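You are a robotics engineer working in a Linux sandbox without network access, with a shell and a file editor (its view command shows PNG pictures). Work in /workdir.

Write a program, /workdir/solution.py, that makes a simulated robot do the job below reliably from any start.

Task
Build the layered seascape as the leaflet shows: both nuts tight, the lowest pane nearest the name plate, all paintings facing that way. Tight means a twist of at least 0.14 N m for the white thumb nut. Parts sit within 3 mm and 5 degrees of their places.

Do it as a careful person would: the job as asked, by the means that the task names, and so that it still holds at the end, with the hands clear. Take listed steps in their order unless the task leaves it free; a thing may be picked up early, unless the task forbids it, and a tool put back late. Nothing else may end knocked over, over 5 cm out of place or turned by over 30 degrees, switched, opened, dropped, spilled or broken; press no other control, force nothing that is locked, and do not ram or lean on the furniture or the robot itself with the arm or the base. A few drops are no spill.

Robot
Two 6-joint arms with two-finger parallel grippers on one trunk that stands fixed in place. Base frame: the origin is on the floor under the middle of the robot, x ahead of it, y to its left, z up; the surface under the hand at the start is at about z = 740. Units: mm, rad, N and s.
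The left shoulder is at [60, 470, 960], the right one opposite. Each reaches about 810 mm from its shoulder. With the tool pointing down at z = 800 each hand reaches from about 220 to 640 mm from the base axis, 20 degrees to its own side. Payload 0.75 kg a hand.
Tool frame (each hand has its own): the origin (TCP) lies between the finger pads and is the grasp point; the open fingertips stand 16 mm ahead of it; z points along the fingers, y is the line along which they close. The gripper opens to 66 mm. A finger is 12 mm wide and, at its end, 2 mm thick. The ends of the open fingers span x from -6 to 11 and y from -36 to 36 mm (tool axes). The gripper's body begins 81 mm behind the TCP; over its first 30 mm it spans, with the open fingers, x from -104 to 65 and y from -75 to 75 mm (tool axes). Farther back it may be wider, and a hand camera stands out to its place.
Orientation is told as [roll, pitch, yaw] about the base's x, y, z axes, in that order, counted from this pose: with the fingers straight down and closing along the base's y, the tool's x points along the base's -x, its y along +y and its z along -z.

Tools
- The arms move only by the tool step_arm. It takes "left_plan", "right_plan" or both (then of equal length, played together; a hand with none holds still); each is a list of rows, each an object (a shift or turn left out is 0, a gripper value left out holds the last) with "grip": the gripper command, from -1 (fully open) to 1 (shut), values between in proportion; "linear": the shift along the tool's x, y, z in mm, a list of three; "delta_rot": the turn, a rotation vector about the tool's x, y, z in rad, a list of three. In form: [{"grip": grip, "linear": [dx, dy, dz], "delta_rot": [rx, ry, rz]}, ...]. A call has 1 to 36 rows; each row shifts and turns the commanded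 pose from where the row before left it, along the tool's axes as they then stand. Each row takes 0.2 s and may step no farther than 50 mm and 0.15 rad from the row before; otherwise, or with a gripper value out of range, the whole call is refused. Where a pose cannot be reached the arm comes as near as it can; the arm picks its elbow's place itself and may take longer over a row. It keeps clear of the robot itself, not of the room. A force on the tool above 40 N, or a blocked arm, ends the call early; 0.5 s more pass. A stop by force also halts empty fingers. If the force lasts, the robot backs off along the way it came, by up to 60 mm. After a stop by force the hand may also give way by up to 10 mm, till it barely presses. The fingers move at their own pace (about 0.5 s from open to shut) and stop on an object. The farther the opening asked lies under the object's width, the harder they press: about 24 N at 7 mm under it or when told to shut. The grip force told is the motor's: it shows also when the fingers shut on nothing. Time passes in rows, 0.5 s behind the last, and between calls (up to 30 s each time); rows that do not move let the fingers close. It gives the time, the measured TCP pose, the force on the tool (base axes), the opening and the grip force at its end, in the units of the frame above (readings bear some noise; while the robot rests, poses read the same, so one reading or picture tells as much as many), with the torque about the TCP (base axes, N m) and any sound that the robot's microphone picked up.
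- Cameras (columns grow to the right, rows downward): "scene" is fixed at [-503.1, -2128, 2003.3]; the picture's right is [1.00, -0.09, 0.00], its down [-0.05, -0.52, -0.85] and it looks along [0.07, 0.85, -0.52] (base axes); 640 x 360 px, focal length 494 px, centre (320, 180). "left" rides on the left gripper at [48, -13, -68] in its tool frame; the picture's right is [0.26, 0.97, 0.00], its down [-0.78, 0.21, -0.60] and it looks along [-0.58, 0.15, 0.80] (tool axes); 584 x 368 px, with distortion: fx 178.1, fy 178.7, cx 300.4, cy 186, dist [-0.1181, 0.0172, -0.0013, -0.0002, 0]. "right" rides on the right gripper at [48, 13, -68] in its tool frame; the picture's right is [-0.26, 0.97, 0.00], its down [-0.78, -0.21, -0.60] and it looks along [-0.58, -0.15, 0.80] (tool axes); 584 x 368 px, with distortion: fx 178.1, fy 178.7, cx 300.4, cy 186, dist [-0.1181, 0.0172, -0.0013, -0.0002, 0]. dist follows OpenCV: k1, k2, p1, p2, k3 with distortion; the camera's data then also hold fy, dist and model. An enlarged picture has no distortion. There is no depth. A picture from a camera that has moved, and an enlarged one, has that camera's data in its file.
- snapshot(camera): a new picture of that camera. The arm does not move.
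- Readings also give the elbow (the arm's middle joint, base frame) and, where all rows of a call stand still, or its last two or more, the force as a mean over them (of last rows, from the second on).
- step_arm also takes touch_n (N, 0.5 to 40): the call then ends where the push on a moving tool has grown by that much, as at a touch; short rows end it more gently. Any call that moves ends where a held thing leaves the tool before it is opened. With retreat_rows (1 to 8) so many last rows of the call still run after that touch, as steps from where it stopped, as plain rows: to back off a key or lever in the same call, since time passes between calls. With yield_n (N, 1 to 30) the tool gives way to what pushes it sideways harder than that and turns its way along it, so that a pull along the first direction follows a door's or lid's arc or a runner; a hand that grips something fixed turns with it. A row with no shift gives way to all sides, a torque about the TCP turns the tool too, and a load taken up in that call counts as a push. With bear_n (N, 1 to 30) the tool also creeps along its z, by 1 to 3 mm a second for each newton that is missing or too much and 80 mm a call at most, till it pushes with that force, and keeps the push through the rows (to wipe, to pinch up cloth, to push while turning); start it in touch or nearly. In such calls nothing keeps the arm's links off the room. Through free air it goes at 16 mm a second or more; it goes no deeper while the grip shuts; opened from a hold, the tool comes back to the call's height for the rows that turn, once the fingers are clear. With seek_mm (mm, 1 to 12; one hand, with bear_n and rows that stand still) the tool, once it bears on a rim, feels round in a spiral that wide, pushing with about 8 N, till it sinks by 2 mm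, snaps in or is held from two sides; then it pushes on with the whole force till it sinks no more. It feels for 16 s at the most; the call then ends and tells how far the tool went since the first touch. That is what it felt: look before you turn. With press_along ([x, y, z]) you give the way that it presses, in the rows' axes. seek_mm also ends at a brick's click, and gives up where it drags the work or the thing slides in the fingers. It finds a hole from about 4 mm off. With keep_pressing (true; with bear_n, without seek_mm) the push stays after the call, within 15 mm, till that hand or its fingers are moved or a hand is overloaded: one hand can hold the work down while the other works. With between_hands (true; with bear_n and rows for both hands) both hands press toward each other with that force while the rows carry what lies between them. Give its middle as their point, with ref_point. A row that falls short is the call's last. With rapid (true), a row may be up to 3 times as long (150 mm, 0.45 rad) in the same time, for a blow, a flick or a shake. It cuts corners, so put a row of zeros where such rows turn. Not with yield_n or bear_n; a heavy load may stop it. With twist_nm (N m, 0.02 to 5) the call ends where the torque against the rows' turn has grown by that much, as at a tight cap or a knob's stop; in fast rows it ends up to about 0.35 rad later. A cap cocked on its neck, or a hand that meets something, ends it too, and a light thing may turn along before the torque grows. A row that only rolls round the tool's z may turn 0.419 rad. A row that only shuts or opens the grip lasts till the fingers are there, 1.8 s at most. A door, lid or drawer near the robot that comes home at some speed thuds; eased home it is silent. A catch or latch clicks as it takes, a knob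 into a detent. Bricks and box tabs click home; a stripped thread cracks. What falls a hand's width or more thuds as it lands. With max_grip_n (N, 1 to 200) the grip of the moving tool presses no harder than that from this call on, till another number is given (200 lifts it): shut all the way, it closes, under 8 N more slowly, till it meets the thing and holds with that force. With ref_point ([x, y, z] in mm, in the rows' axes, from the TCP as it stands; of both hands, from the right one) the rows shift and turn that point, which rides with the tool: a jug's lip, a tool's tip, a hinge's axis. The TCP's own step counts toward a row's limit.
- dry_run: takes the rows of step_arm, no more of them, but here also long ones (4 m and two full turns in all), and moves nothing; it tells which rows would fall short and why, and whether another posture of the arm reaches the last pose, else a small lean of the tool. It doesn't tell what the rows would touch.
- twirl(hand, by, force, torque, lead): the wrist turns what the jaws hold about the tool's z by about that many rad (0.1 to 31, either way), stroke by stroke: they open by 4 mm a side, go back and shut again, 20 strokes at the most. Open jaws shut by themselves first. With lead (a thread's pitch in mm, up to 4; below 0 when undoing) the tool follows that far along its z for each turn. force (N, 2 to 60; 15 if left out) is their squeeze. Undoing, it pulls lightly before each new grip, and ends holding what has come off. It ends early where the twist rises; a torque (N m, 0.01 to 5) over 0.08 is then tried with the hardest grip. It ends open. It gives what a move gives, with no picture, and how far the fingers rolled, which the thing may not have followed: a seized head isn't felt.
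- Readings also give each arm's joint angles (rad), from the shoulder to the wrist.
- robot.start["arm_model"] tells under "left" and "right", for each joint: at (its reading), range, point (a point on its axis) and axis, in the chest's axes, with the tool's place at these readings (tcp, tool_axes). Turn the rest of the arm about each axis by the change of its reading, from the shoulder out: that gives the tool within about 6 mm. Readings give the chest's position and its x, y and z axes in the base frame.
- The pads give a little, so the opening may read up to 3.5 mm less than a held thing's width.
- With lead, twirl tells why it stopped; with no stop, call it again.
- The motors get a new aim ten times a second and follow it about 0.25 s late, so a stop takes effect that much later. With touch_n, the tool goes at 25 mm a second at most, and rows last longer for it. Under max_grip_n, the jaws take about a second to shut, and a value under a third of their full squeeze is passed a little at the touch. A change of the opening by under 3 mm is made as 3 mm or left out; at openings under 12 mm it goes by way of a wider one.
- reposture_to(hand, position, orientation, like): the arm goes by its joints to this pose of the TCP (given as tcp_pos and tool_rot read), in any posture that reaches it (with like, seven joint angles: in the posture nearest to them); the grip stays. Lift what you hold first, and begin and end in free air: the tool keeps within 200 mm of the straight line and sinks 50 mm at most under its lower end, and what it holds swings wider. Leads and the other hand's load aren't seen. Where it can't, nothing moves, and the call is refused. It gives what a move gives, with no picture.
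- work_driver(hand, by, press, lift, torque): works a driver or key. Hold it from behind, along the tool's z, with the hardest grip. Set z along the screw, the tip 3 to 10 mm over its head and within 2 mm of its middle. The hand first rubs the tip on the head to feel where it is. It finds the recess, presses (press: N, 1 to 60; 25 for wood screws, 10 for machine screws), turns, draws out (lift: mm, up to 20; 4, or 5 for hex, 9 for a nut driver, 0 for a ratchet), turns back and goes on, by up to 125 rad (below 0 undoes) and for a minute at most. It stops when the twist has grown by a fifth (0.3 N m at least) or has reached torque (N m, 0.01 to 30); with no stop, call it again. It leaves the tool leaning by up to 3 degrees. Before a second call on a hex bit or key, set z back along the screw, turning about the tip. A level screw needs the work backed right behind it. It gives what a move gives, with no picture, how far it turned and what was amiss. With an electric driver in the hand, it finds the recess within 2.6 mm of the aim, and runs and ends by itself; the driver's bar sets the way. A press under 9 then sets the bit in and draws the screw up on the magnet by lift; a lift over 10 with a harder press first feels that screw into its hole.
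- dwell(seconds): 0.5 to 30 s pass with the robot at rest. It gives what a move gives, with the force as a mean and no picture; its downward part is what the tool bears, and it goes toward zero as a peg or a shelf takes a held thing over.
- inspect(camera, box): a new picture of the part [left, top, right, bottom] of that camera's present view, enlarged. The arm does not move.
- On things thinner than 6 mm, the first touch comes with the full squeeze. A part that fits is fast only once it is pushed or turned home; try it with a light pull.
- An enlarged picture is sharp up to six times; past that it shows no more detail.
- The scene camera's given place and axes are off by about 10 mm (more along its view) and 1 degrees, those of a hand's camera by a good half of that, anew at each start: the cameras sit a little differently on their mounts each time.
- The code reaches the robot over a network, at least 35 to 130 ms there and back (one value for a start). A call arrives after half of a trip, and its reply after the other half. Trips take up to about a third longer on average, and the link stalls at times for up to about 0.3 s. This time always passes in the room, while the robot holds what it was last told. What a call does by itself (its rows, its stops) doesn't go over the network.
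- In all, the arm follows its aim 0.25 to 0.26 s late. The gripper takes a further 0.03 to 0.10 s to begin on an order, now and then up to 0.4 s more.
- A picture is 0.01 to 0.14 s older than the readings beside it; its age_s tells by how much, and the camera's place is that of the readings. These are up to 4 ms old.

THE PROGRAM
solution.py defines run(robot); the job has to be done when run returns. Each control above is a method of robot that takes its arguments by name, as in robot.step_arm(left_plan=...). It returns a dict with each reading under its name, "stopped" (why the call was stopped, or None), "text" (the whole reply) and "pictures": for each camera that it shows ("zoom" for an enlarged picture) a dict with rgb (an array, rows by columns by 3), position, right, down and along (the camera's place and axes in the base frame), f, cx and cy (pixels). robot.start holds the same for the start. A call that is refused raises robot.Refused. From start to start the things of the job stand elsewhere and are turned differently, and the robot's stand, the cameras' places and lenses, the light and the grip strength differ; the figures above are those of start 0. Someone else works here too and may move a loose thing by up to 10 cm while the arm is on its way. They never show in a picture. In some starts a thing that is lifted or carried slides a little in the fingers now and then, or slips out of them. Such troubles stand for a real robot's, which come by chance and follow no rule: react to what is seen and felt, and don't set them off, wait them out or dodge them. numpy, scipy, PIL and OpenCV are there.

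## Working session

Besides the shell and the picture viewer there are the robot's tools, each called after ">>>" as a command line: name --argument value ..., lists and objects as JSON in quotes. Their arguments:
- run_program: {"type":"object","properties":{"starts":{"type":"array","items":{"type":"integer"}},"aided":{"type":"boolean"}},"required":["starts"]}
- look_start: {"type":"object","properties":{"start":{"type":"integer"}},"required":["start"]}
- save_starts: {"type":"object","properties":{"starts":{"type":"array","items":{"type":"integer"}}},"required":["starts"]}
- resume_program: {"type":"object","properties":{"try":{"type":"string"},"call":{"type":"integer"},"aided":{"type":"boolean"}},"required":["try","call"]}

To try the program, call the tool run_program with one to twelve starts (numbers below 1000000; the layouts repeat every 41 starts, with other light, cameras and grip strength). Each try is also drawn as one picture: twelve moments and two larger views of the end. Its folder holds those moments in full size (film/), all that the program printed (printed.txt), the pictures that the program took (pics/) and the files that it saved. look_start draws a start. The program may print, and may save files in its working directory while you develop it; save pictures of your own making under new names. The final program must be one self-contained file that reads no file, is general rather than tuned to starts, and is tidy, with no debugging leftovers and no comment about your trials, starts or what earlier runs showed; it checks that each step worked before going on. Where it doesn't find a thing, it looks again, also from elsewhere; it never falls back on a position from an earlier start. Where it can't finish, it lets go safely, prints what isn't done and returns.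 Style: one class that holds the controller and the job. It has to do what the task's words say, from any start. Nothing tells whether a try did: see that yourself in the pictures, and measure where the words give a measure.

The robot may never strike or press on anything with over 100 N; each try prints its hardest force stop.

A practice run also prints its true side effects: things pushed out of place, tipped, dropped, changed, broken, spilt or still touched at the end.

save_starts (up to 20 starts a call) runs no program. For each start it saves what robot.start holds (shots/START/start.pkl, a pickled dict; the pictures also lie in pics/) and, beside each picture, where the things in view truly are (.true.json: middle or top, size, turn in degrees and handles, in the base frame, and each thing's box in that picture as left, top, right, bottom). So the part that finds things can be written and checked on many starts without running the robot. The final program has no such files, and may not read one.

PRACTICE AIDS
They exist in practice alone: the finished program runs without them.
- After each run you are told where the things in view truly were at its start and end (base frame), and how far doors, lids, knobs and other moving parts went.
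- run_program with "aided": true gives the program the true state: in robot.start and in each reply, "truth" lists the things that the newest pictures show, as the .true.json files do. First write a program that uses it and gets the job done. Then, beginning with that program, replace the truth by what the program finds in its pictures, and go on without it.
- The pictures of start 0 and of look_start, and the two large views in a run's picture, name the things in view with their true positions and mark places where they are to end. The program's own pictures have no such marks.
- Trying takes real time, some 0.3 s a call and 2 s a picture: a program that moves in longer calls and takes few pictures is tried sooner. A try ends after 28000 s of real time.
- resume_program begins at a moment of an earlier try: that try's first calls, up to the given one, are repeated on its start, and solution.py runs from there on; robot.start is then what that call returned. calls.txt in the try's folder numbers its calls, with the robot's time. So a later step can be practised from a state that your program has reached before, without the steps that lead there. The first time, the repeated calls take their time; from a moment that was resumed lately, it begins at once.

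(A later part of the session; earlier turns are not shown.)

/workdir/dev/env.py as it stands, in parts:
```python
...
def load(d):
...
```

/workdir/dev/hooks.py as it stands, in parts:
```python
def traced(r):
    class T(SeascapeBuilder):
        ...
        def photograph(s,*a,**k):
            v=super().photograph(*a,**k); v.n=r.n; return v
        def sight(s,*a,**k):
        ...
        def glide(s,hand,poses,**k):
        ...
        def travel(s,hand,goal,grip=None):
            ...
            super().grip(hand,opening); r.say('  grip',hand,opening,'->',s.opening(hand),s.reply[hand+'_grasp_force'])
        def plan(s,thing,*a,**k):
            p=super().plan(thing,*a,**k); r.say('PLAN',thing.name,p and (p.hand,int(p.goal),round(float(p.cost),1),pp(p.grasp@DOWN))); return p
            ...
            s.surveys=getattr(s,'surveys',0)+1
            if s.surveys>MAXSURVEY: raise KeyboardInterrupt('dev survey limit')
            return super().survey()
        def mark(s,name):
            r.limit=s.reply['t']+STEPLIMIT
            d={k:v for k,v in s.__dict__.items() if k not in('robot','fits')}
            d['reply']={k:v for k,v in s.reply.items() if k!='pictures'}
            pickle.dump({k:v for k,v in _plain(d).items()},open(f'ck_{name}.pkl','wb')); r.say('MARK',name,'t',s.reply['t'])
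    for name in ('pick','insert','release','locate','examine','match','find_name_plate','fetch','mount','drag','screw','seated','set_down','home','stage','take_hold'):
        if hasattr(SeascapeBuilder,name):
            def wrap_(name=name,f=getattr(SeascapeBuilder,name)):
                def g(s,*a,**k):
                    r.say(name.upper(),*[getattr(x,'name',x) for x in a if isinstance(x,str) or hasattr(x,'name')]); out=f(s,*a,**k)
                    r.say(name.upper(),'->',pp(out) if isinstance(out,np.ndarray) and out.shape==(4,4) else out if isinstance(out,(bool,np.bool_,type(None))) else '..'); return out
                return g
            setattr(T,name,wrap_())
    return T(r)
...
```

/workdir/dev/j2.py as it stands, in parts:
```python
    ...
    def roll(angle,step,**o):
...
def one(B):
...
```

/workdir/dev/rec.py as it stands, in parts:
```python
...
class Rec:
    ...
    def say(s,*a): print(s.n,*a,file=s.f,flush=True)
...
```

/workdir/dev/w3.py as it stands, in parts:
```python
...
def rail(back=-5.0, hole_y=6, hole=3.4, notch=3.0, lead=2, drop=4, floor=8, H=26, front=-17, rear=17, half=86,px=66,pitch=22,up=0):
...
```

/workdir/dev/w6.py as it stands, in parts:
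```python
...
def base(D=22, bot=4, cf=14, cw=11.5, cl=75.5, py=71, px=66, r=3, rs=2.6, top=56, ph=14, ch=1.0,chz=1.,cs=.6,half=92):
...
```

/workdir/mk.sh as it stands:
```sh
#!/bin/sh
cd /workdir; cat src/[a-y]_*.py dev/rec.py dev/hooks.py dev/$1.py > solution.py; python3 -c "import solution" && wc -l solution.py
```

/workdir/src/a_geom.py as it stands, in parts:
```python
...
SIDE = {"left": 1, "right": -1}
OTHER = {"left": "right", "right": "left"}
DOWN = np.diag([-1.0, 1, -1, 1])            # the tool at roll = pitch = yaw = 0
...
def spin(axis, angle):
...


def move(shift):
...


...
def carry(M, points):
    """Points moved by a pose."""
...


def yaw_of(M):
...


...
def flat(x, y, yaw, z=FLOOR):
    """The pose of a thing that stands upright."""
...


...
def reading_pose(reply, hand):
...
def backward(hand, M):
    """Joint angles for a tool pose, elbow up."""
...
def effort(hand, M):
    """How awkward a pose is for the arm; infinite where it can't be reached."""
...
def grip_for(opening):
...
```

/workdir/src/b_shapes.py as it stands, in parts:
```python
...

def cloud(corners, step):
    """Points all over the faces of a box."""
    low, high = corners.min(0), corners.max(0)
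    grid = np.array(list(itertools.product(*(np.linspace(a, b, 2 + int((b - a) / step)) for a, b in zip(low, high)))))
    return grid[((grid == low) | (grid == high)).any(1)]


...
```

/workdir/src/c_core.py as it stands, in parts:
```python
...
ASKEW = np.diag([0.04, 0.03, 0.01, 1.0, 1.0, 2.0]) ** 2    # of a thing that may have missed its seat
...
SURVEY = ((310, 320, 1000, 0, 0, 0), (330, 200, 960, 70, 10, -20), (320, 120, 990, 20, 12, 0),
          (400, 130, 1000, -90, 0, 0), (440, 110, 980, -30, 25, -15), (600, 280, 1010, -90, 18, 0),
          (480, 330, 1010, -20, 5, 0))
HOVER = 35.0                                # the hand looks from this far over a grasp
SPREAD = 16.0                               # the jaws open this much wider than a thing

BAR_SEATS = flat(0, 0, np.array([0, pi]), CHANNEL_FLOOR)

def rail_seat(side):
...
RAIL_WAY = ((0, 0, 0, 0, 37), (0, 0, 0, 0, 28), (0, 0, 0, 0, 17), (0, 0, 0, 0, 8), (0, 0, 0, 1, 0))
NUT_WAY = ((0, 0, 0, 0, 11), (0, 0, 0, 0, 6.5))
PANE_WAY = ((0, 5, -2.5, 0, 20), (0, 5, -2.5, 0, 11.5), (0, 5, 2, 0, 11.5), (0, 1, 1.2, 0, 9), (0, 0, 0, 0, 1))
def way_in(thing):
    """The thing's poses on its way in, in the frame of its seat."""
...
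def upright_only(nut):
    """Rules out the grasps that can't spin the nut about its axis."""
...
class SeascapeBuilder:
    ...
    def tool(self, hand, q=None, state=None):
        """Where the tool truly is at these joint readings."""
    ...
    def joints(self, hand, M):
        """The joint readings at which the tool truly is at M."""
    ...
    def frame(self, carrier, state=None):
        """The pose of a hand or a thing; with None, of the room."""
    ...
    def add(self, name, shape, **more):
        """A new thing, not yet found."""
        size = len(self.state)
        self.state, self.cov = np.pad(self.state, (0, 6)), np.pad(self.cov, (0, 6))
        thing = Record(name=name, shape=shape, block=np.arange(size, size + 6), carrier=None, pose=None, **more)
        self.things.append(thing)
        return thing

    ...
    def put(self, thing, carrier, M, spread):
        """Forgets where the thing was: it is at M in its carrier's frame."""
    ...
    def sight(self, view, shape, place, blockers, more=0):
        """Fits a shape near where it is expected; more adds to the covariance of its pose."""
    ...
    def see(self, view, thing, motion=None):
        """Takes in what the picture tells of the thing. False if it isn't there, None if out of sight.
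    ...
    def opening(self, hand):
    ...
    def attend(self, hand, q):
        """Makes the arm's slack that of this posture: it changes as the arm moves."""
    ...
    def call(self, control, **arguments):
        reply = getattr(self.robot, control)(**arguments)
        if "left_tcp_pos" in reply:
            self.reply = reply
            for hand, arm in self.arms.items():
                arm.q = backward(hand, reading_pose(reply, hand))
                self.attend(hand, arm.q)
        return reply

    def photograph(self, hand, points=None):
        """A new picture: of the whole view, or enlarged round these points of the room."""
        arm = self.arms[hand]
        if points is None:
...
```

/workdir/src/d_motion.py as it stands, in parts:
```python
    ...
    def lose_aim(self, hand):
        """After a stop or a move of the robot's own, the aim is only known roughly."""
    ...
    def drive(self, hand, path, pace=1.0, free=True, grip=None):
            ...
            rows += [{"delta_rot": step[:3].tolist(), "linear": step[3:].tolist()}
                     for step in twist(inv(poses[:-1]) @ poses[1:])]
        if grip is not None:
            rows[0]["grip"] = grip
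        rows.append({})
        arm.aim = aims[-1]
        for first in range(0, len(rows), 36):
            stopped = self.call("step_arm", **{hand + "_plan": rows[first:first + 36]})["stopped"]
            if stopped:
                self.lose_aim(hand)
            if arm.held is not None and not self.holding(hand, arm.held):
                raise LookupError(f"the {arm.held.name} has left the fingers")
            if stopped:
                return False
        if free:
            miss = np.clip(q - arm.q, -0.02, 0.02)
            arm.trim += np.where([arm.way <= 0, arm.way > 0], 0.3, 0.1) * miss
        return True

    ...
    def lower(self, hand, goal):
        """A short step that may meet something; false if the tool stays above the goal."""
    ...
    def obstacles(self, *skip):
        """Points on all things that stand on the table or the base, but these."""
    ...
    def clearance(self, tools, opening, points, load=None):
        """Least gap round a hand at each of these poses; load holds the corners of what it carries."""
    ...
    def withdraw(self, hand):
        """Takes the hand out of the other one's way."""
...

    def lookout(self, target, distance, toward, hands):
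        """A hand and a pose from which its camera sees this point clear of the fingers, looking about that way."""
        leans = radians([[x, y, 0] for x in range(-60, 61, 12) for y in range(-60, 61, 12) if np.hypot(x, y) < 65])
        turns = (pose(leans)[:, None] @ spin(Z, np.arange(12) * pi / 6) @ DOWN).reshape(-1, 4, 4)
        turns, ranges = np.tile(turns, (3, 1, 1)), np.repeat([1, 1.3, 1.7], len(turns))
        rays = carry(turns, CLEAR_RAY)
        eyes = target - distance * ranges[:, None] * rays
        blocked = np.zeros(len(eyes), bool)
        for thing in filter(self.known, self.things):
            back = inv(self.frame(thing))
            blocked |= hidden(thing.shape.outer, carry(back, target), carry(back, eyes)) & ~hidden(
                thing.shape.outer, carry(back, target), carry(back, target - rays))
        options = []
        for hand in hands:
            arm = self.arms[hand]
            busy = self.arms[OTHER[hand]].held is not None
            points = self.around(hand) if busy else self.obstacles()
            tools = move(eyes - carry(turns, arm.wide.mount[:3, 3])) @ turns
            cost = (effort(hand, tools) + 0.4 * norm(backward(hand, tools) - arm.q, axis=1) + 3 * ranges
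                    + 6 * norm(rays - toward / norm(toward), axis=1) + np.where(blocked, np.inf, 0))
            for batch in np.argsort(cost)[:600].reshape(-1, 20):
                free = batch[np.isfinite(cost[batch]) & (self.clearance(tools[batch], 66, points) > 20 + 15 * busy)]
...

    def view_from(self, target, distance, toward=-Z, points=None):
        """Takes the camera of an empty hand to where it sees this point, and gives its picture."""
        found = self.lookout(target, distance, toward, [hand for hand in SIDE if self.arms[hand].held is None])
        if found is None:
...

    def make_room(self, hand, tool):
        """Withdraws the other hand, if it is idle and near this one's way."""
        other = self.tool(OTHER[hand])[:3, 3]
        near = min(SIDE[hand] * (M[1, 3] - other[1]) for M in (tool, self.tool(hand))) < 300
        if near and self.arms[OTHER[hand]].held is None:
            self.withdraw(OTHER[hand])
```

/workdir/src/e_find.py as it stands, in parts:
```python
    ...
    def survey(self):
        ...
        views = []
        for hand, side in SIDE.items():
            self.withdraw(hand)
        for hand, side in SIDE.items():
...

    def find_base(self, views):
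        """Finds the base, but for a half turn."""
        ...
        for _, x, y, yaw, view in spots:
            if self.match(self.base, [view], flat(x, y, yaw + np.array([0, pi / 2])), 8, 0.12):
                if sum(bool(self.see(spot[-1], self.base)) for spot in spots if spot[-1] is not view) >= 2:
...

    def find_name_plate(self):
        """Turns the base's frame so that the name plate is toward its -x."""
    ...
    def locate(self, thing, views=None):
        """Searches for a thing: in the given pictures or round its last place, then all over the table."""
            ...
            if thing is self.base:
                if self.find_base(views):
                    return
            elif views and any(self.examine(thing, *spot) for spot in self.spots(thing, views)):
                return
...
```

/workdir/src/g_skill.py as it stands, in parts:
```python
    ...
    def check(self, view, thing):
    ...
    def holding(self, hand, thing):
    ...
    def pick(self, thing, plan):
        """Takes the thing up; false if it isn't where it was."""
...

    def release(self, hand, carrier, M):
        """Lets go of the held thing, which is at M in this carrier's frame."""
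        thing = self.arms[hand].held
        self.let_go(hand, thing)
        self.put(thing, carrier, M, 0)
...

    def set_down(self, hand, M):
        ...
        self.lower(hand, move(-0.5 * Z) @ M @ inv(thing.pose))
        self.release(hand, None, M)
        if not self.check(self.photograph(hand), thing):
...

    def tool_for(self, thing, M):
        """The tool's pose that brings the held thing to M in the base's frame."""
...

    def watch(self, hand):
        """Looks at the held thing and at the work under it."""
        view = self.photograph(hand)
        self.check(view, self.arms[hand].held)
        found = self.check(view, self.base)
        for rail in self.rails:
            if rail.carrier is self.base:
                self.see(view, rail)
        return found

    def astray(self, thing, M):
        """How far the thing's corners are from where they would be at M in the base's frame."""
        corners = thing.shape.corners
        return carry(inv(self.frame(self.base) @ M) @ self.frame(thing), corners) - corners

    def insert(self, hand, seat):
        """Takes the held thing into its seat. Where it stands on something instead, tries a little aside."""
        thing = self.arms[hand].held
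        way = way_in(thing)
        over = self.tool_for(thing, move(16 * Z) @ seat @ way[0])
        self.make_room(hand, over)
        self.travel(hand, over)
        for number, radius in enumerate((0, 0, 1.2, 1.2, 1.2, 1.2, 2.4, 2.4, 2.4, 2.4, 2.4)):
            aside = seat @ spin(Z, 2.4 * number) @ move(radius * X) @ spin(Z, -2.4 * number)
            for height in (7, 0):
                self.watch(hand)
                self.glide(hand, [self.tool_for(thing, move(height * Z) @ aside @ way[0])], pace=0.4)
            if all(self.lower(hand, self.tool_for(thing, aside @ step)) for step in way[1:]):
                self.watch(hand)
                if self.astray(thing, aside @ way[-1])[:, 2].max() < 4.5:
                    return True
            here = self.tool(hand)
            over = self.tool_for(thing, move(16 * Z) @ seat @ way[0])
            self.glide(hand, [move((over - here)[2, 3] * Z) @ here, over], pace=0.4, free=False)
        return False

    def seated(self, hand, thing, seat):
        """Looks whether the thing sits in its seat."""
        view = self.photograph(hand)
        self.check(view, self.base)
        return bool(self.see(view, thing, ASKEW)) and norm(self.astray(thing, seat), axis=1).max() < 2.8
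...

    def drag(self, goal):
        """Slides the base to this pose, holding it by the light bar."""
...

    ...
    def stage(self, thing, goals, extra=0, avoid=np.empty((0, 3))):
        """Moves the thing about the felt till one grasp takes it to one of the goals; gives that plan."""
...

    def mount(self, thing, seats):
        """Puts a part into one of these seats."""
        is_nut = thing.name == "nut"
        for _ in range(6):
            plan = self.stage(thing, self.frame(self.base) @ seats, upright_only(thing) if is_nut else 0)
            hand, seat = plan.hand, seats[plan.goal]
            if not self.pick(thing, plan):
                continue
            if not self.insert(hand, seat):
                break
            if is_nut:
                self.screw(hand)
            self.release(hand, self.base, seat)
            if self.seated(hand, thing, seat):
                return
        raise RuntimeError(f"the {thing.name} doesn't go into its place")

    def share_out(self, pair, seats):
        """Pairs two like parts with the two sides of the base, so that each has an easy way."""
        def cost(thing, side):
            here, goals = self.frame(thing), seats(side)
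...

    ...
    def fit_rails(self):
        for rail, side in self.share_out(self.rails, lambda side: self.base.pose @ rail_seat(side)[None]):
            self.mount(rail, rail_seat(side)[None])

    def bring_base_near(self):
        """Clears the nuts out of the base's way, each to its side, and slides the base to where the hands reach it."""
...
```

```bash
cd /workdir && grep -E "roll|truth|grip|INSERT|SEATED|glide" runs/019_start7/log.txt | cut -c1-200 | tail -90
```

```text
29 roll 0.8 at -2.005 lag 0.005 Mz 0.07 F [-2.2, 5.8, 2.3] op 19.2 8.0 in base [ 1.92 74.57 68.28] [([338.0, -171.0, 759.0], -34.0), ([440.0, 88.0, 812.0], 142.0)]
30 roll 0.8 at -1.21 lag 0.01 Mz -0.01 F [-5.0, 6.3, 0.7] op 19.2 8.1 in base [ 2.79 73.71 68.2 ] [([338.0, -171.0, 759.0], -34.0), ([439.0, 88.0, 812.0], 98.0)]
31 roll 0.8 at -0.409 lag 0.009 Mz 0.01 F [-8.3, 9.0, 0.4] op 19.2 8.4 in base [ 1.04 72.47 67.8 ] [([338.0, -171.0, 759.0], -34.0), ([437.0, 90.0, 812.0], 53.0)]
32 roll 0.8 at 0.391 lag 0.009 Mz 0.05 F [-10.0, 7.9, 0.1] op 19.2 8.4 in base [-0.91 71.14 68.2 ] [([338.0, -171.0, 759.0], -34.0), ([437.0, 90.0, 812.0], 8.0)]
33 roll 0.8 at 1.193 lag 0.007 Mz 0.03 F [-4.6, 3.1, 5.9] op 19.2 8.3 in base [-2.91 71.01 67.7 ] [([338.0, -171.0, 759.0], -34.0), ([437.0, 90.0, 811.0], -38.0)]
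34 roll 0.8 at 1.984 lag 0.016 Mz 0.04 F [-8.4, 6.4, 2.9] op 19.2 8.5 in base [-2.95 72.71 66.88] [([338.0, -171.0, 759.0], -34.0), ([439.0, 90.0, 811.0], -83.0)]
35   grip left 30 -> 30.3 0.1
37 roll -4.8 at -2.789 lag -0.011 Mz 0.06 F [-5.0, 6.9, 0.5] op 30.3 0.1 in base [-0.1  71.59 66.73] [([338.0, -171.0, 759.0], -34.0), ([439.0, 90.0, 811.0], -83.0)]
38 truth [('seascape base', [443.0, 18.0, 778.0], -87.0), ('white thumb nut', [338.0, -171.0, 759.0], -34.0), ('white thumb nut', [439.0, 90.0, 811.0], -83.0)]
39   grip left 0 -> 19.2 8.2
40 roll 0.8 at -2.01 lag 0.01 Mz 0.09 F [1.8, -0.9, 2.9] op 19.2 8.3 in base [ 0.22 73.01 66.11] [([338.0, -171.0, 759.0], -34.0), ([439.0, 90.0, 811.0], -127.0)]
41 roll 0.8 at -1.215 lag 0.015 Mz 0.04 F [-0.1, 0.7, 1.5] op 19.2 8.6 in base [ 0.35 72.88 65.99] [([338.0, -171.0, 759.0], -34.0), ([439.0, 90.0, 811.0], -171.0)]
42 roll 0.8 at -0.413 lag 0.013 Mz 0.0 F [-2.4, 3.1, 0.9] op 19.2 7.9 in base [ 0.23 72.68 65.98] [([338.0, -171.0, 759.0], -34.0), ([439.0, 90.0, 811.0], 143.0)]
43 roll 0.8 at 0.386 lag 0.014 Mz 0.03 F [1.8, -0.5, 2.8] op 19.2 7.8 in base [ 0.12 72.58 65.88] [([338.0, -171.0, 759.0], -34.0), ([439.0, 90.0, 811.0], 98.0)]
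44 roll 0.8 at 1.188 lag 0.012 Mz 0.06 F [-5.5, 5.5, 0.8] op 19.2 8.5 in base [ 0.02 72.58 65.87] [([338.0, -171.0, 759.0], -34.0), ([439.0, 90.0, 811.0], 53.0)]
45 roll 0.8 at 1.99 lag 0.01 Mz 0.05 F [-9.3, 6.0, -0.1] op 19.2 8.5 in base [-0.08 72.69 65.78] [([338.0, -171.0, 759.0], -34.0), ([439.0, 90.0, 811.0], 7.0)]
46   grip left 30 -> 30.0 0.1
48 roll -4.8 at -2.785 lag -0.015 Mz -0.01 F [9.6, -11.4, 6.7] op 30.0 0.0 in base [ 1.06 70.48 65.38] [([338.0, -171.0, 759.0], -34.0), ([439.0, 90.0, 811.0], 6.0)]
49 truth [('seascape base', [442.0, 18.0, 778.0], -87.0), ('white thumb nut', [338.0, -171.0, 759.0], -34.0), ('white thumb nut', [439.0, 90.0, 811.0], 6.0)]
50   grip left 0 -> 19.2 8.3
51 roll 0.8 at -2.011 lag 0.011 Mz 0.0 F [-4.1, 3.7, 0.9] op 19.2 7.8 in base [ 1.4  71.82 65.83] [([338.0, -171.0, 759.0], -34.0), ([439.0, 90.0, 810.0], -36.0)]
52 roll 0.8 at -1.208 lag 0.008 Mz 0.0 F [-3.4, 3.6, 0.2] op 19.2 7.9 in base [ 1.4  71.58 65.71] [([338.0, -171.0, 759.0], -34.0), ([439.0, 90.0, 810.0], -82.0)]
53 roll 0.8 at -0.408 lag 0.008 Mz 0.05 F [-8.1, 6.5, 1.4] op 19.2 8.3 in base [ 1.4  71.45 65.71] [([338.0, -171.0, 759.0], -34.0), ([439.0, 90.0, 810.0], -127.0)]
54 roll 0.8 at 0.39 lag 0.01 Mz 0.01 F [-9.2, 9.3, -0.8] op 19.2 8.2 in base [ 1.3  71.54 65.71] [([338.0, -171.0, 759.0], -34.0), ([439.0, 90.0, 810.0], -172.0)]
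55 roll 0.8 at 1.19 lag 0.01 Mz 0.07 F [-5.6, 5.4, -0.1] op 19.2 8.5 in base [ 1.41 71.73 65.81] [([338.0, -171.0, 759.0], -34.0), ([439.0, 90.0, 810.0], 143.0)]
56 roll 0.8 at 1.987 lag 0.013 Mz 0.01 F [-3.9, 3.5, -1.1] op 19.2 8.1 in base [ 1.51 71.63 65.7 ] [([338.0, -171.0, 759.0], -34.0), ([439.0, 90.0, 810.0], 97.0)]
57   grip left 30 -> 30.0 0.1
59 roll -4.8 at -2.787 lag -0.013 Mz -0.02 F [4.6, -5.2, 2.2] op 30.3 0.1 in base [ 0.7  70.05 65.77] [([338.0, -171.0, 759.0], -34.0), ([439.0, 89.0, 810.0], 96.0)]
60 truth [('seascape base', [443.0, 18.0, 778.0], -87.0), ('white thumb nut', [338.0, -171.0, 759.0], -34.0), ('white thumb nut', [439.0, 89.0, 810.0], 96.0)]
61   grip left 0 -> 19.2 7.8
62 roll 0.8 at -2.013 lag 0.013 Mz 0.03 F [2.6, -2.9, 2.2] op 19.2 8.3 in base [ 1.44 70.81 65.78] [([338.0, -171.0, 759.0], -34.0), ([439.0, 89.0, 810.0], 54.0)]
63 roll 0.8 at -1.214 lag 0.014 Mz 0.02 F [-10.3, 8.8, -0.3] op 19.2 8.2 in base [ 1.34 70.82 65.78] [([338.0, -171.0, 759.0], -34.0), ([439.0, 89.0, 810.0], 9.0)]
64 roll 0.8 at -0.414 lag 0.014 Mz 0.05 F [-6.8, 7.7, -0.1] op 19.2 8.2 in base [ 1.25 70.82 65.78] [([338.0, -171.0, 759.0], -34.0), ([439.0, 89.0, 809.0], -37.0)]
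65 roll 0.8 at 0.393 lag 0.007 Mz 0.03 F [-9.8, 9.2, 0.3] op 19.2 8.4 in base [ 1.25 70.92 65.78] [([338.0, -171.0, 759.0], -34.0), ([439.0, 89.0, 809.0], -82.0)]
66 roll 0.8 at 1.188 lag 0.012 Mz 0.08 F [-5.8, 6.2, 0.0] op 19.2 8.1 in base [ 1.46 71.01 65.88] [([338.0, -171.0, 759.0], -34.0), ([439.0, 89.0, 809.0], -127.0)]
67 roll 0.8 at 1.985 lag 0.015 Mz 0.1 F [-1.9, 1.3, 1.6] op 19.2 8.5 in base [ 1.65 70.89 65.87] [([338.0, -171.0, 759.0], -34.0), ([439.0, 89.0, 809.0], -173.0)]
68   grip left 30 -> 30.0 0.1
70 roll -4.8 at -2.779 lag -0.021 Mz -0.02 F [6.5, -6.9, 1.4] op 30.3 0.1 in base [ 1.43 69.99 66.11] [([338.0, -171.0, 759.0], -34.0), ([439.0, 89.0, 809.0], -174.0)]
71 truth [('seascape base', [443.0, 18.0, 778.0], -87.0), ('white thumb nut', [338.0, -171.0, 759.0], -34.0), ('white thumb nut', [439.0, 89.0, 809.0], -174.0)]
72   grip left 0 -> 19.6 7.8
73 roll 0.8 at -2.006 lag 0.006 Mz 0.07 F [-6.3, 6.1, -0.2] op 19.2 8.1 in base [ 1.62 70.82 66.11] [([338.0, -171.0, 759.0], -34.0), ([439.0, 89.0, 809.0], 144.0)]
74 roll 0.8 at -1.212 lag 0.012 Mz 0.03 F [-9.3, 8.7, -0.9] op 19.2 8.3 in base [ 1.43 70.84 66.01] [([338.0, -171.0, 759.0], -34.0), ([439.0, 89.0, 809.0], 99.0)]
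75 roll 0.8 at -0.408 lag 0.008 Mz 0.08 F [1.1, -1.4, 3.1] op 19.2 8.1 in base [ 1.55 71.19 65.72] [([338.0, -171.0, 759.0], -34.0), ([439.0, 89.0, 809.0], 53.0)]
76 roll 0.8 at 0.39 lag 0.01 Mz 0.1 F [-4.2, 4.3, 3.1] op 19.2 8.3 in base [ 1.76 71.38 65.62] [([338.0, -171.0, 759.0], -34.0), ([439.0, 89.0, 809.0], 8.0)]
77 roll 0.8 at 1.195 lag 0.005 Mz 0.04 F [-9.1, 10.2, 0.4] op 19.2 7.9 in base [ 1.98 71.56 65.92] [([338.0, -171.0, 759.0], -34.0), ([439.0, 89.0, 808.0], -37.0)]
78 roll 0.8 at 1.996 lag 0.004 Mz 0.0 F [-4.6, 4.6, -1.1] op 19.2 8.1 in base [ 2.36 71.24 66.12] [([338.0, -171.0, 759.0], -34.0), ([439.0, 89.0, 808.0], -83.0)]
79   grip left 30 -> 30.0 0.0
81 roll -4.8 at -2.786 lag -0.014 Mz -0.03 F [5.0, -5.3, 5.6] op 30.3 0.0 in base [ 0.69 69.79 65.76] [([338.0, -171.0, 759.0], -34.0), ([439.0, 89.0, 808.0], -83.0)]
82 truth [('seascape base', [443.0, 18.0, 778.0], -87.0), ('white thumb nut', [338.0, -171.0, 759.0], -34.0), ('white thumb nut', [439.0, 89.0, 808.0], -83.0)]
83   grip left 0 -> 19.2 8.3
84 roll 0.8 at -2.013 lag 0.013 Mz 0.01 F [-3.9, 4.1, -0.2] op 19.2 7.3 in base [ 1.85 70.83 65.96] [([338.0, -171.0, 759.0], -34.0), ([439.0, 89.0, 808.0], -125.0)]
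85 roll 0.8 at -1.206 lag 0.006 Mz 0.07 F [1.4, -1.6, 2.4] op 19.2 7.9 in base [ 1.75 70.84 65.97] [([338.0, -171.0, 759.0], -34.0), ([439.0, 89.0, 808.0], -171.0)]
86 roll 0.8 at -0.408 lag 0.008 Mz 0.02 F [-3.4, 3.8, 1.3] op 19.2 8.5 in base [ 1.75 70.94 65.87] [([338.0, -171.0, 759.0], -34.0), ([439.0, 89.0, 808.0], 143.0)]
87 roll 0.8 at 0.391 lag 0.009 Mz 0.06 F [-3.7, 3.7, 0.7] op 19.2 8.6 in base [ 1.76 70.93 65.87] [([338.0, -171.0, 759.0], -34.0), ([439.0, 89.0, 808.0], 98.0)]
88 roll 0.8 at 1.193 lag 0.007 Mz 0.05 F [3.6, -3.5, 1.4] op 19.2 8.5 in base [ 1.86 71.13 65.87] [([338.0, -171.0, 759.0], -34.0), ([439.0, 89.0, 808.0], 52.0)]
89 roll 0.8 at 1.993 lag 0.007 Mz 0.04 F [-2.1, 2.3, 0.8] op 19.2 8.3 in base [ 2.06 71.12 65.96] [([338.0, -171.0, 759.0], -34.0), ([439.0, 89.0, 808.0], 7.0)]
90   grip left 30 -> 30.0 0.0
92 roll -4.8 at -2.788 lag -0.012 Mz -0.06 F [-4.1, 3.5, 1.8] op 30.3 0.1 in base [ 1.1  69.97 66.07] [([338.0, -171.0, 759.0], -34.0), ([439.0, 89.0, 808.0], 6.0)]
93 truth [('seascape base', [443.0, 18.0, 778.0], -87.0), ('white thumb nut', [338.0, -171.0, 759.0], -34.0), ('white thumb nut', [439.0, 89.0, 808.0], 6.0)]
94   grip left 0 -> 19.2 7.9
95 roll 0.8 at -2.013 lag 0.013 Mz 0.06 F [-6.6, 4.9, 0.8] op 19.2 7.8 in base [ 1.52 70.25 65.97] [([338.0, -171.0, 759.0], -34.0), ([439.0, 89.0, 807.0], -37.0)]
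96 roll 0.8 at -1.209 lag 0.009 Mz 0.04 F [-9.1, 8.9, 0.1] op 19.2 7.8 in base [ 1.42 70.26 65.88] [([338.0, -171.0, 759.0], -34.0), ([439.0, 89.0, 807.0], -82.0)]
97 roll 0.8 at -0.41 lag 0.01 Mz 0.06 F [-7.6, 7.7, 0.2] op 19.2 8.7 in base [ 1.42 70.35 65.88] [([338.0, -171.0, 759.0], -34.0), ([439.0, 89.0, 807.0], -128.0)]
98 roll 0.8 at 0.384 lag 0.016 Mz 0.05 F [-1.0, 0.8, 1.7] op 19.2 8.4 in base [ 1.43 70.55 65.87] [([338.0, -171.0, 759.0], -34.0), ([439.0, 89.0, 807.0], -172.0)]
99 roll 0.8 at 1.188 lag 0.012 Mz 0.06 F [-0.6, 1.1, 0.1] op 19.2 8.0 in base [ 1.64 70.64 65.87] [([338.0, -171.0, 759.0], -34.0), ([439.0, 89.0, 807.0], 142.0)]
100 roll 0.8 at 1.993 lag 0.007 Mz 0.08 F [1.4, -1.0, 1.6] op 19.2 8.1 in base [ 2.03 70.52 65.87] [([338.0, -171.0, 759.0], -34.0), ([439.0, 89.0, 807.0], 96.0)]
101   grip left 30 -> 30.0 0.0
103 roll -4.8 at -2.784 lag -0.016 Mz -0.03 F [-1.7, 1.2, 1.4] op 30.3 0.1 in base [ 0.62 69.55 66.31] [([338.0, -171.0, 759.0], -34.0), ([439.0, 89.0, 807.0], 96.0)]
104 truth [('seascape base', [443.0, 18.0, 778.0], -87.0), ('white thumb nut', [338.0, -171.0, 759.0], -34.0), ('white thumb nut', [439.0, 89.0, 807.0], 96.0)]
105   grip left 0 -> 19.6 8.3
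106 roll 0.8 at -2.013 lag 0.013 Mz 0.08 F [2.6, -3.9, 3.2] op 19.6 8.1 in base [ 1.65 70.99 65.95] [([338.0, -171.0, 759.0], -34.0), ([439.0, 89.0, 807.0], 82.0)]
107 roll 0.8 at -1.216 lag 0.016 Mz 0.14 F [3.6, -6.4, 4.7] op 19.6 7.5 in base [-1.   69.98 65.85] [([338.0, -171.0, 759.0], -34.0), ([440.0, 90.0, 807.0], 75.0)]
108   grip left 30 -> 30.0 0.0
109 roll -1.5 at -2.689 lag -0.011 Mz -0.04 F [-2.3, 1.1, 1.2] op 30.0 0.1 in base [ 0.97 71.16 66.35] [([338.0, -171.0, 759.0], -34.0), ([440.0, 90.0, 807.0], 75.0)]
111 roll 0.04 at -2.677 lag 0.017 Mz 0.23 F [-5.6, 5.2, 0.9] op 19.2 28.6 in base [ 1.49 71.53 66.35] [([338.0, -171.0, 759.0], -34.0), ([439.0, 89.0, 807.0], 75.0)]
112 roll 0.04 at -2.641 lag 0.021 Mz 0.28 F [-4.7, 3.6, 1.5] op 19.2 27.5 in base [ 1.71 71.72 66.35] [([338.0, -171.0, 759.0], -34.0), ([439.0, 89.0, 807.0], 73.0)]
113 roll 0.04 at -2.599 lag 0.019 Mz 0.24 F [-4.5, 3.7, 1.6] op 19.2 27.9 in base [ 1.7  71.62 66.35] [([338.0, -171.0, 759.0], -34.0), ([439.0, 89.0, 807.0], 73.0)]
114 roll 0.04 at -2.557 lag 0.017 Mz 0.19 F [-5.9, 4.2, 0.5] op 19.2 27.8 in base [ 1.7  71.62 66.35] [([338.0, -171.0, 759.0], -34.0), ([439.0, 89.0, 807.0], 73.0)]
115 roll 0.04 at -2.517 lag 0.017 Mz 0.18 F [-5.3, 4.7, 0.0] op 19.2 28.0 in base [ 1.7  71.52 66.25] [([338.0, -171.0, 759.0], -34.0), ([439.0, 89.0, 807.0], 73.0)]
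116 roll 0.04 at -2.471 lag 0.011 Mz 0.17 F [-4.0, 4.2, 1.8] op 19.2 28.3 in base [ 1.7  71.52 66.25] [([338.0, -171.0, 759.0], -34.0), ([439.0, 89.0, 807.0], 72.0)]
117 roll 0.04 at -2.431 lag 0.011 Mz 0.14 F [1.8, -2.1, 3.8] op 19.2 27.7 in base [ 1.7  71.52 66.25] [([338.0, -171.0, 759.0], -34.0), ([439.0, 89.0, 807.0], 72.0)]
118 roll 0.04 at -2.39 lag 0.01 Mz 0.11 F [-6.0, 5.0, 2.2] op 18.9 28.6 in base [ 1.7  71.52 66.25] [([338.0, -171.0, 759.0], -34.0), ([439.0, 89.0, 807.0], 72.0)]
119 roll 0.04 at -2.352 lag 0.012 Mz 0.14 F [-6.1, 4.9, 0.5] op 18.9 27.7 in base [ 1.69 71.42 66.25] [([338.0, -171.0, 759.0], -34.0), ([439.0, 89.0, 807.0], 72.0)]
120 roll 0.04 at -2.313 lag 0.013 Mz 0.18 F [-5.8, 5.0, -0.7] op 18.9 29.1 in base [ 1.69 71.32 66.25] [([338.0, -171.0, 759.0], -34.0), ([439.0, 89.0, 807.0], 72.0)]
121 roll 0.04 at -2.275 lag 0.015 Mz 0.28 F [2.2, -4.5, 2.6] op 18.9 28.4 in base [ 1.69 71.32 66.15] [([338.0, -171.0, 759.0], -34.0), ([439.0, 89.0, 807.0], 72.0)]
122 roll 0.04 at -2.238 lag 0.018 Mz 0.32 F [2.5, -5.0, 3.4] op 18.9 27.9 in base [ 1.77 71.11 66.05] [([338.0, -171.0, 759.0], -34.0), ([439.0, 89.0, 807.0], 71.0)]
124   grip left 36.7 -> 36.6 0.0
125   glide left True miss [-0.86 -0.36 -0.72] [-0.1   0.14 -0.09] F [-0.5, -0.4, -6.6] op 37.0 
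125 SEATED left nut
126 SEATED -> True
```

```bash
cd /workdir && cp -r src /tmp/src_ctx3 && python3 - <<'EOF'
import re
def sub(f,a,b,n=1):
    s=open(f).read(); assert s.count(a)>=1,(f,a); open(f,'w').write(s.replace(a,b) if n==0 else s.replace(a,b,n))
sub('src/b_shapes.py','def cloud(corners, step):','''def joined(shape, part, M):
    """The shape with a part fixed to it at M."""
    turn, back = M[:3, :3].T, inv(M)
    rows = dict(points=carry(M, part.points), cloud=carry(M, part.cloud), smooth=part.smooth,
                along=part.along @ turn, left=part.left @ turn, right=part.right @ turn)
    return Record(corners=shape.corners, hulls=shape.hulls + [planes @ back for planes in part.hulls],
                  outer=shape.outer + [planes @ back for planes in part.outer],
                  **{name: np.concatenate([getattr(shape, name), more]) for name, more in rows.items()})


def cloud(corners, step):''')
sub('src/c_core.py','NUT_WAY = ((0, 0, 0, 0, 11), (0, 0, 0, 0, 6.5))','NUT_WAY = ((0, 0, 0, 0, 11), (0, 0, 0, 0, 7), (0, 0, 0, 0, 3.8))')
sub('src/c_core.py','''BAR_SEATS = flat''','''STROKE = 2.75                               # the wrist rolls this far to either side
NUT_TWIST = 0.14                            # N m

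BAR_SEATS = flat''')
sub('src/c_core.py','''than a thing

STROKE''','''than a thing
STROKE''')
# motion: the other hand always makes room
s=open('src/d_motion.py').read()
a=s.index('        options = []\n        for hand in hands:'); b=s.index('    def view_from')
s=s[:a]+'''        options, points = [], self.obstacles()
        for hand, arm in self.arms.items():
            tools = move(eyes - carry(turns, arm.wide.mount[:3, 3])) @ turns
            cost = (effort(hand, tools) + 0.4 * norm(backward(hand, tools) - arm.q, axis=1) + 3 * ranges
                    + 6 * norm(rays - toward / norm(toward), axis=1) + np.where(blocked, np.inf, 0))
            for batch in np.argsort(cost)[:600].reshape(-1, 20) if arm.held is None else ():
                free = batch[np.isfinite(cost[batch]) & (self.clearance(tools[batch], 66, points) > 20)]
                if len(free):
                    options.append((cost[free[0]], hand, tools[free[0]]))
                    break
        return min(options, key=lambda option: option[0])[1:] if options else None

'''+s[b:]
s=s.replace('def lookout(self, target, distance, toward, hands):\n        """A hand and a pose','def lookout(self, target, distance, toward):\n        """An empty hand and a pose').replace(' sees this point clear of the fingers, looking about that way',' sees this point, looking about that way')
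s=s.replace('self.lookout(target, distance, toward, [hand for hand in SIDE if self.arms[hand].held is None])','self.lookout(target, distance, toward)')
a=s.index('    def make_room')
s=s[:a]+'''    def make_room(self, hand, tool):
        """Withdraws the other hand if it is near this one's way."""
        other = self.tool(OTHER[hand])[:3, 3]
        if min(SIDE[hand] * (M[1, 3] - other[1]) for M in (tool, self.tool(hand))) < 300:
            self.withdraw(OTHER[hand])
'''
s=s.replace('''    def lookout(''','''    def roll(self, hand, goal, opening=None):
        """Sets the opening, then turns the last joint alone to this roll. Gives the twist that resists it."""
        arm = self.arms[hand]
        angle = goal + SIDE[hand] * arm.aim[5]
        count = int(abs(angle) / 0.41) + 1
        rows = [] if opening is None else [{"grip": grip_for(opening)}]
        reply = self.call("step_arm", **{hand + "_plan": rows + [{"delta_rot": [0, 0, angle / count]}] * count})
        arm.aim = np.r_[arm.aim[:5], -SIDE[hand] * goal]
        if reply["stopped"]:
            self.lose_aim(hand)
        return -reading_pose(reply, hand)[:3, 2] @ reply[hand + "_moment"]

    def lookout(''')
open('src/d_motion.py','w').write(s)
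EOF
grep -n "STROKE" -B2 -A3 src/c_core.py | head -20; cat dev/aims.py; grep -n "see seascape\|see base" runs/019_start7/log.txt | head -20
```

```text
35-HOVER = 35.0                                # the hand looks from this far over a grasp
36-SPREAD = 16.0                               # the jaws open this much wider than a thing
37:STROKE = 2.75                               # the wrist rolls this far to either side
38-NUT_TWIST = 0.14                            # N m
39-
40-BAR_SEATS = flat(0, 0, np.array([0, pi]), CHANNEL_FLOOR)
exec(open('/workdir/dev/env.py').read())
def aims(run):
    L=pickle.load(open(f'/workdir/runs/{run}/log.pkl','rb')); out=[]
    cmd={h:reading_pose(L[0][2],h) for h in SIDE}; last={h:backward(h,cmd[h]) for h in SIDE}; la=dict(last)
    for n,(name,k,r) in enumerate(L):
        if name!='step_arm': continue
        for h in SIDE:
            if h+'_plan' not in k: continue
            for row in k[h+'_plan']: cmd[h]=cmd[h]@pose(row.get('delta_rot',(0,0,0)),row.get('linear',(0,0,0)))
            a=backward(h,cmd[h]); q=backward(h,reading_pose(r,h)); out.append(Record(n=n,h=h,a=a,q=q,da=a-la[h],dq=q-last[h],rows=len(k[h+'_plan']),r=r,t=r['t'])); last[h]=q; la[h]=a
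    return out
if __name__=='__main__':
    np.set_printoptions(precision=1,floatmode='fixed',formatter={'float':lambda v:f'{v:6.1f}'})
    for o in aims(sys.argv[1]):
        if int(sys.argv[2])<=o.n<=int(sys.argv[3]): print(o.n,o.h[0],f'{o.rows:2d}','da',o.da*1e3,'dq',o.dq*1e3,'a-q',(o.a-o.q)*1e3)
19:10   see base True 0.57/66/0.6 0.84/66/0.7 0.91/65/0.4 moved (-0.1,-1.6,-0.1|-0.1,0.2,0.0) pose (442.7,13.4,749.9|-0.1,0.1,1.9)
24:12   see base True 0.97/32/0.6 0.97/32/0.5 0.94/32/0.3 moved (-0.1,-0.1,0.2|-0.0,0.0,-0.0) pose (442.6,14.1,749.9|0.1,-0.0,1.8)
30:15   see base True 0.54/64/1.0 0.99/43/1.0 0.99/48/0.4 moved (-0.5,-1.4,0.0|-0.1,0.0,0.2) pose (442.3,13.1,749.8|-0.0,0.1,2.0)
43:25   see base True 0.83/102/1.3 0.83/102/1.0 0.83/102/0.5 moved (0.2,1.4,0.3|0.1,-0.1,0.1) pose (442.2,14.3,749.9|0.0,-0.0,2.2)
45:27   see base True 0.91/29/0.5 0.93/29/0.4 0.58/60/0.6 moved (0.0,-0.3,0.1|-0.1,-0.0,-0.1) pose (442.2,14.2,750.0|-0.1,-0.0,2.2)
55:36   see base True 0.77/105/3.5 0.81/105/1.9 0.82/105/0.8 moved (-0.2,2.8,0.0|0.3,0.2,0.5) pose (442.1,15.2,750.0|-0.0,-0.1,2.4)
57:38   see base True 0.89/59/0.9 0.89/56/0.4 0.89/55/0.2 moved (-0.4,-0.3,-0.2|-0.0,0.1,0.2) pose (442.0,15.1,750.0|-0.1,-0.0,2.5)
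67:47   see base True 0.78/104/1.8 0.83/106/1.6 0.85/106/1.0 moved (-0.4,2.0,0.3|-0.1,-0.1,0.3) pose (441.3,16.9,750.1|-0.2,-0.2,2.8)
69:49   see base True 0.89/52/1.7 0.89/52/1.0 0.89/51/0.3 moved (0.2,-1.8,0.1|-0.1,-0.1,0.2) pose (441.4,16.1,750.1|-0.2,-0.2,3.0)
79:58   see base True 0.82/105/1.1 0.83/105/1.1 0.84/105/1.0 moved (0.1,0.8,0.1|-0.0,-0.0,-0.1) pose (441.3,16.4,750.1|-0.3,-0.2,3.0)
81:60   see base False 0.50/61/0.8 0.49/61/0.4 0.47/61/0.4 moved (0.0,0.0,-0.0|-0.0,-0.0,0.0) pose (441.3,16.4,750.1|-0.3,-0.2,3.0)
91:69   see base True 0.84/106/0.9 0.84/106/0.9 0.86/105/0.8 moved (0.0,0.2,0.3|-0.1,-0.0,-0.1) pose (441.3,16.6,750.2|-0.3,-0.3,2.9)
93:71   see base True 0.86/53/1.7 0.87/53/1.0 0.91/51/1.8 moved (0.2,-1.7,0.3|-0.2,-0.1,0.1) pose (441.3,16.2,750.2|-0.3,-0.3,2.9)
103:80   see base True 0.85/106/1.0 0.85/105/0.9 0.86/105/0.8 moved (0.1,0.7,0.2|0.0,-0.0,-0.1) pose (441.3,16.4,750.2|-0.4,-0.3,2.9)
105:82   see base False 0.45/61/0.6 0.48/61/0.5 0.43/61/0.2 moved (-0.0,0.0,0.0|0.0,0.0,0.0) pose (441.3,16.4,750.2|-0.4,-0.3,2.9)
115:91   see base True 0.84/106/1.0 0.85/106/0.9 0.85/105/0.8 moved (0.2,0.5,0.4|-0.0,-0.0,-0.1) pose (441.2,16.5,750.2|-0.4,-0.3,2.9)
117:93   see base False 0.50/61/0.8 0.52/61/0.6 0.68/54/0.9 moved (-0.0,0.0,-0.0|0.0,-0.0,0.0) pose (441.2,16.5,750.2|-0.4,-0.3,2.9)
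127:102   see base True 0.84/106/0.7 0.85/106/0.7 0.86/105/0.7 moved (0.3,0.3,0.2|-0.0,-0.0,-0.1) pose (441.3,16.6,750.3|-0.5,-0.3,2.9)
129:104   see base True 0.82/30/0.3 0.87/35/0.9 0.87/39/0.3 moved (0.3,-1.4,0.1|-0.1,-0.0,0.3) pose (441.6,15.6,750.3|-0.5,-0.4,3.1)
175:126   see base True 0.97/52/0.8 0.98/51/0.5 0.98/49/0.2 moved (0.3,-0.4,-0.0|0.0,-0.0,-0.3) pose (441.7,15.3,750.2|-0.4,-0.4,2.8)
```

```bash
cd /workdir && python3 - <<'EOF'
s=open('src/g_skill.py').read()
a=s.index('    def watch(self, hand):'); b=s.index('    def drag(self, goal):')
s=s[:a]+'''    def watch(self, hand):
        """Looks at the held thing and at the base under it; false if the base isn't there."""
        view = self.photograph(hand)
        self.check(view, self.arms[hand].held)
        return self.check(view, self.base)

    def astray(self, thing, M):
        """How far the thing's corners are from where they would be at M in the base's frame."""
        corners = thing.shape.corners
        return carry(inv(self.frame(self.base) @ M) @ self.frame(thing), corners) - corners

    def approach(self, hand, M):
        """Brings the held thing to M, just over the base, with the base in sight."""
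        thing = self.arms[hand].held
        for _ in range(3):
            over = self.tool_for(thing, move(16 * Z) @ M)
            self.make_room(hand, over)
            self.travel(hand, over)
            if self.watch(hand):
                break
            self.locate(self.base)
        self.glide(hand, [self.tool_for(thing, move(7 * Z) @ M)], pace=0.4)
        self.watch(hand)
        self.glide(hand, [self.tool_for(thing, M)], pace=0.4)

    def insert(self, hand, seat):
        """Takes the held thing into its seat. Where it stands on something instead, tries a little aside."""
        thing = self.arms[hand].held
        way = way_in(thing)
        for number, radius in enumerate((0, 0, 1.2, 1.2, 1.2, 1.2, 2.4, 2.4, 2.4, 2.4, 2.4)):
            aside = seat @ spin(Z, 2.4 * number) @ move(radius * X) @ spin(Z, -2.4 * number)
            self.approach(hand, aside @ way[0])
            if all(self.lower(hand, self.tool_for(thing, aside @ step)) for step in way[1:]) and self.entered(hand, seat):
                return True
            here = self.tool(hand)
            rise = (self.tool_for(thing, move(8 * Z) @ seat @ way[0]) - here)[2, 3]
            self.glide(hand, [move(rise * Z) @ here], pace=0.4, free=False)
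        return False

    def entered(self, hand, seat):
        """Looks whether the held thing is well down in its seat; a nut gets its first turn for that."""
        thing = self.arms[hand].held
        if thing not in self.nuts:
            self.watch(hand)
            return self.astray(thing, seat @ way_in(thing)[-1])[:, 2].max() < 4.5
        self.roll(hand, STROKE, NUT_CLUTCH)
        self.watch(hand)
        if self.astray(thing, seat)[:, 2].mean() < 6.7:
            return True
        self.roll(hand, -STROKE, 0)
        return False

    def screw(self, hand, seat):
        """Runs the started nut down in a light grip, which slips at the end, then tightens it in a firm one."""
        nut, self.arms[hand].held = self.arms[hand].held, None
        self.put(nut, self.base, seat, 0)
        for stroke in range(14):
            self.roll(hand, -STROKE, nut.width + 10)
            ideal = self.frame(self.base) @ move(seat[:3, 3] + (23 - min(stroke, 6) / 3) * Z) @ DOWN
            ideal = ideal @ spin(Z, yaw_of(inv(ideal) @ self.tool(hand)))
            if norm((self.tool(hand) - ideal)[:3, 3]) > 2:
                self.glide(hand, [ideal], pace=0.3, free=False)
            if stroke >= 7 and self.tighten(hand):
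                return
            self.roll(hand, STROKE, NUT_CLUTCH)
        raise RuntimeError("a nut doesn't get tight")

    def tighten(self, hand):
        """Turns the nut on by small steps; true if it resists with well over the twist that is asked."""
        twists = []
        for step in range(1, 12):
            twists.append(self.roll(hand, 0.05 * step - STROKE, 0 if step == 1 else None))
            if step > 2 and not 0.07 < np.median(twists) < 0.28 or step > 1 and min(twists[-2:]) > 1.6 * NUT_TWIST:
                break
        return max(twists) > NUT_TWIST + 0.05 and np.median(twists) > 0.07

    def seated(self, view, thing, seat):
        """Looks whether the thing sits in its seat, if need be from other sides."""
        for way in (None, X, Y, -Y):
            if way is not None:
                view = self.view_from(carry(self.frame(self.base) @ seat, thing.shape.corners.mean(0)), 170, way - 2 * Z)
            if view is not None and self.check(view, self.base) and self.see(view, thing, ASKEW):
                return norm(self.astray(thing, seat).mean(0)) < 2.2 and abs(self.astray(thing, seat)).max() < 4
        self.locate(thing)
        return False

'''+s[b:]
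a=s.index('    def mount(self, thing, seats):'); b=s.index('    def share_out')
s=s[:a]+'''    def mount(self, thing, seats):
        """Puts a part into one of these seats."""
        is_nut = thing in self.nuts
        for _ in range(6):
            plan = self.stage(thing, self.frame(self.base) @ seats, upright_only(thing) if is_nut else 0)
            hand, seat = plan.hand, seats[plan.goal]
            if not self.pick(thing, plan):
                continue
            if is_nut:
                seat = seat @ spin(Z, STROKE - SIDE[hand] * self.joints(hand, self.tool_for(thing, seat))[5])
            if not self.insert(hand, seat):
                break
            if is_nut:
                self.screw(hand, seat)
            self.release(hand, thing, self.base, seat)
            if self.seated(self.photograph(hand), thing, seat):
                return
        raise RuntimeError(f"the {thing.name} doesn't go into its place")

'''+s[b:]
s=s.replace('''    def release(self, hand, carrier, M):
        """Lets go of the held thing, which is at M in this carrier's frame."""
        thing = self.arms[hand].held
''','''    def release(self, hand, thing, carrier, M):
        """Lets go of the thing, which is at M in this carrier's frame."""
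''').replace('self.release(hand, None, M)','self.release(hand, thing, None, M)')
s=s.replace('''            self.mount(rail, rail_seat(side)[None])
''','''            self.mount(rail, rail_seat(side)[None])
            self.base.shape, rail.pose = joined(self.base.shape, rail.shape, rail_seat(side)), None
''')
open('src/g_skill.py','w').write(s)
s=open('src/c_core.py').read()
s=s.replace('''NUT_TWIST = 0.14                            # N m
''','''NUT_TWIST = 0.14                            # N m
NUT_CLUTCH = 16.5                           # the opening asked for a light grip on a nut
''')
s=s.replace("thing = Record(name=name,","thing = Thing(name=name,")
open('src/c_core.py','w').write(s)
EOF
python3 - <<'EOF'
from types import SimpleNamespace as R
import numpy as np
a=R(name='nut',b=np.zeros(3)); b=R(name='nut',b=np.ones(3))
try: print(a in [b,a])
except Exception as e: print(e)
EOF
```

```text
The truth value of an array with more than one element is ambiguous. Use a.any() or a.all()
```

```bash
cd /workdir && python3 - <<'EOF'
def sub(f,a,b,n=1):
    s=open(f).read(); assert s.count(a)>=1,(f,a); open(f,'w').write(s.replace(a,b) if n==0 else s.replace(a,b,n))
sub('src/c_core.py','thing = Thing(','thing = Record(')
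sub('src/c_core.py','NUT_CLUTCH = 16.5 ','NUT_CLUTCH = 16.0 ')
sub('src/g_skill.py','if thing not in self.nuts:','if thing.name != "nut":')
sub('src/g_skill.py','is_nut = thing in self.nuts','is_nut = thing.name == "nut"')
sub('src/g_skill.py','(23 - min(stroke, 6) / 3) * Z','22 * Z')
sub('src/d_motion.py','''            if stopped:
                self.lose_aim(hand)
            if arm.held is not None and not self.holding(hand, arm.held):
                raise LookupError(f"the {arm.held.name} has left the fingers")
            if stopped:
                return False
''','''            if stopped:
                self.lose_aim(hand)
                return False
''')
sub('src/c_core.py','''                self.attend(hand, arm.q)
        return reply
''','''                self.attend(hand, arm.q)
            for hand, arm in self.arms.items():
                if arm.held is not None and not self.holding(hand, arm.held):
                    raise LookupError(f"the {arm.held.name} has left the fingers")
        return reply
''')
sub('src/e_find.py','''        for hand, side in SIDE.items():
            for x, y, z, yaw, ahead, out in SURVEY:''','''        for hand, side in SIDE.items():
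            for x, y, z, yaw, ahead, out in SURVEY if self.arms[hand].held is None else ():''')
sub('src/e_find.py','flat(x, y, yaw + np.array([0, pi / 2]))','flat(x, y, yaw + np.arange(4) * pi / 2)')
sub('src/e_find.py','''                if self.find_base(views):
                    return
''','''                if self.find_base(views):
                    return self.find_name_plate()
''')
sub('dev/hooks.py',"        def plan(s,","""        def roll(s,hand,goal,opening=None):
            out=super().roll(hand,goal,opening); r.say('  roll',hand,round(goal,2),opening,'twist',round(float(out),3),'op',s.opening(hand),s.reply[hand+'_grasp_force'],'F',s.reply[hand+'_wrist_force'],'tool',carry(inv(s.frame(s.base)),s.tool(hand)[:3,3])); return out
        def plan(s,""")
sub('dev/hooks.py',"            v=super().photograph(*a,**k); v.n=r.n; return v","""            v=super().photograph(*a,**k); v.n=r.n; s.tell(); return v
        def tell(s):
            old=s.__dict__.setdefault('told',set())
            for t in r.log[-1][2].get('truth') or []:
                key=f"{t['name']} {t['centre']} yaw {t.get('yaw')} z {t.get('foot_top_z')} "+' '.join(f'{k}={v}' for k,v in t.items() if k not in('name','centre','yaw','foot_top_z','size','box','handles','boxes'))
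                if key not in old: old.add(key); r.say('    TRUE',key[:200])""")
sub('dev/hooks.py',"'stage','take_hold')","'stage','take_hold','entered','tighten','approach')")
EOF
echo '{"to":"sunset"}' > cfg.json; ./mk.sh j1; python3 -c "
import json;print(json.load(open('/workdir/shots/0/pics/000_left.true.json'))['things'][:3])"
```

```text
1597 solution.py
[{'name': 'seascape base', 'centre': [535.0, 30.0, 778.0], 'size': [184.0, 184.0, 56.0], 'yaw': -90.0, 'tilt': 0, 'foot_top_z': [750.0, 806.0], 'box': [185, 122, 280, 211]}, {'name': 'light bar', 'centre': [388.0, 13.0, 758.0], 'size': [22.0, 150.0, 16.0], 'yaw': 10.0, 'tilt': 0, 'foot_top_z': [750.0, 766.0], 'box': [184, 93, 269, 118]}, {'name': 'notched rail', 'centre': [545.0, 169.0, 763.0], 'size': [34.0, 172.0, 26.0], 'yaw': 90.0, 'tilt': 0, 'foot_top_z': [750.0, 776.0], 'box': [277, 153, 309, 218]}]
```

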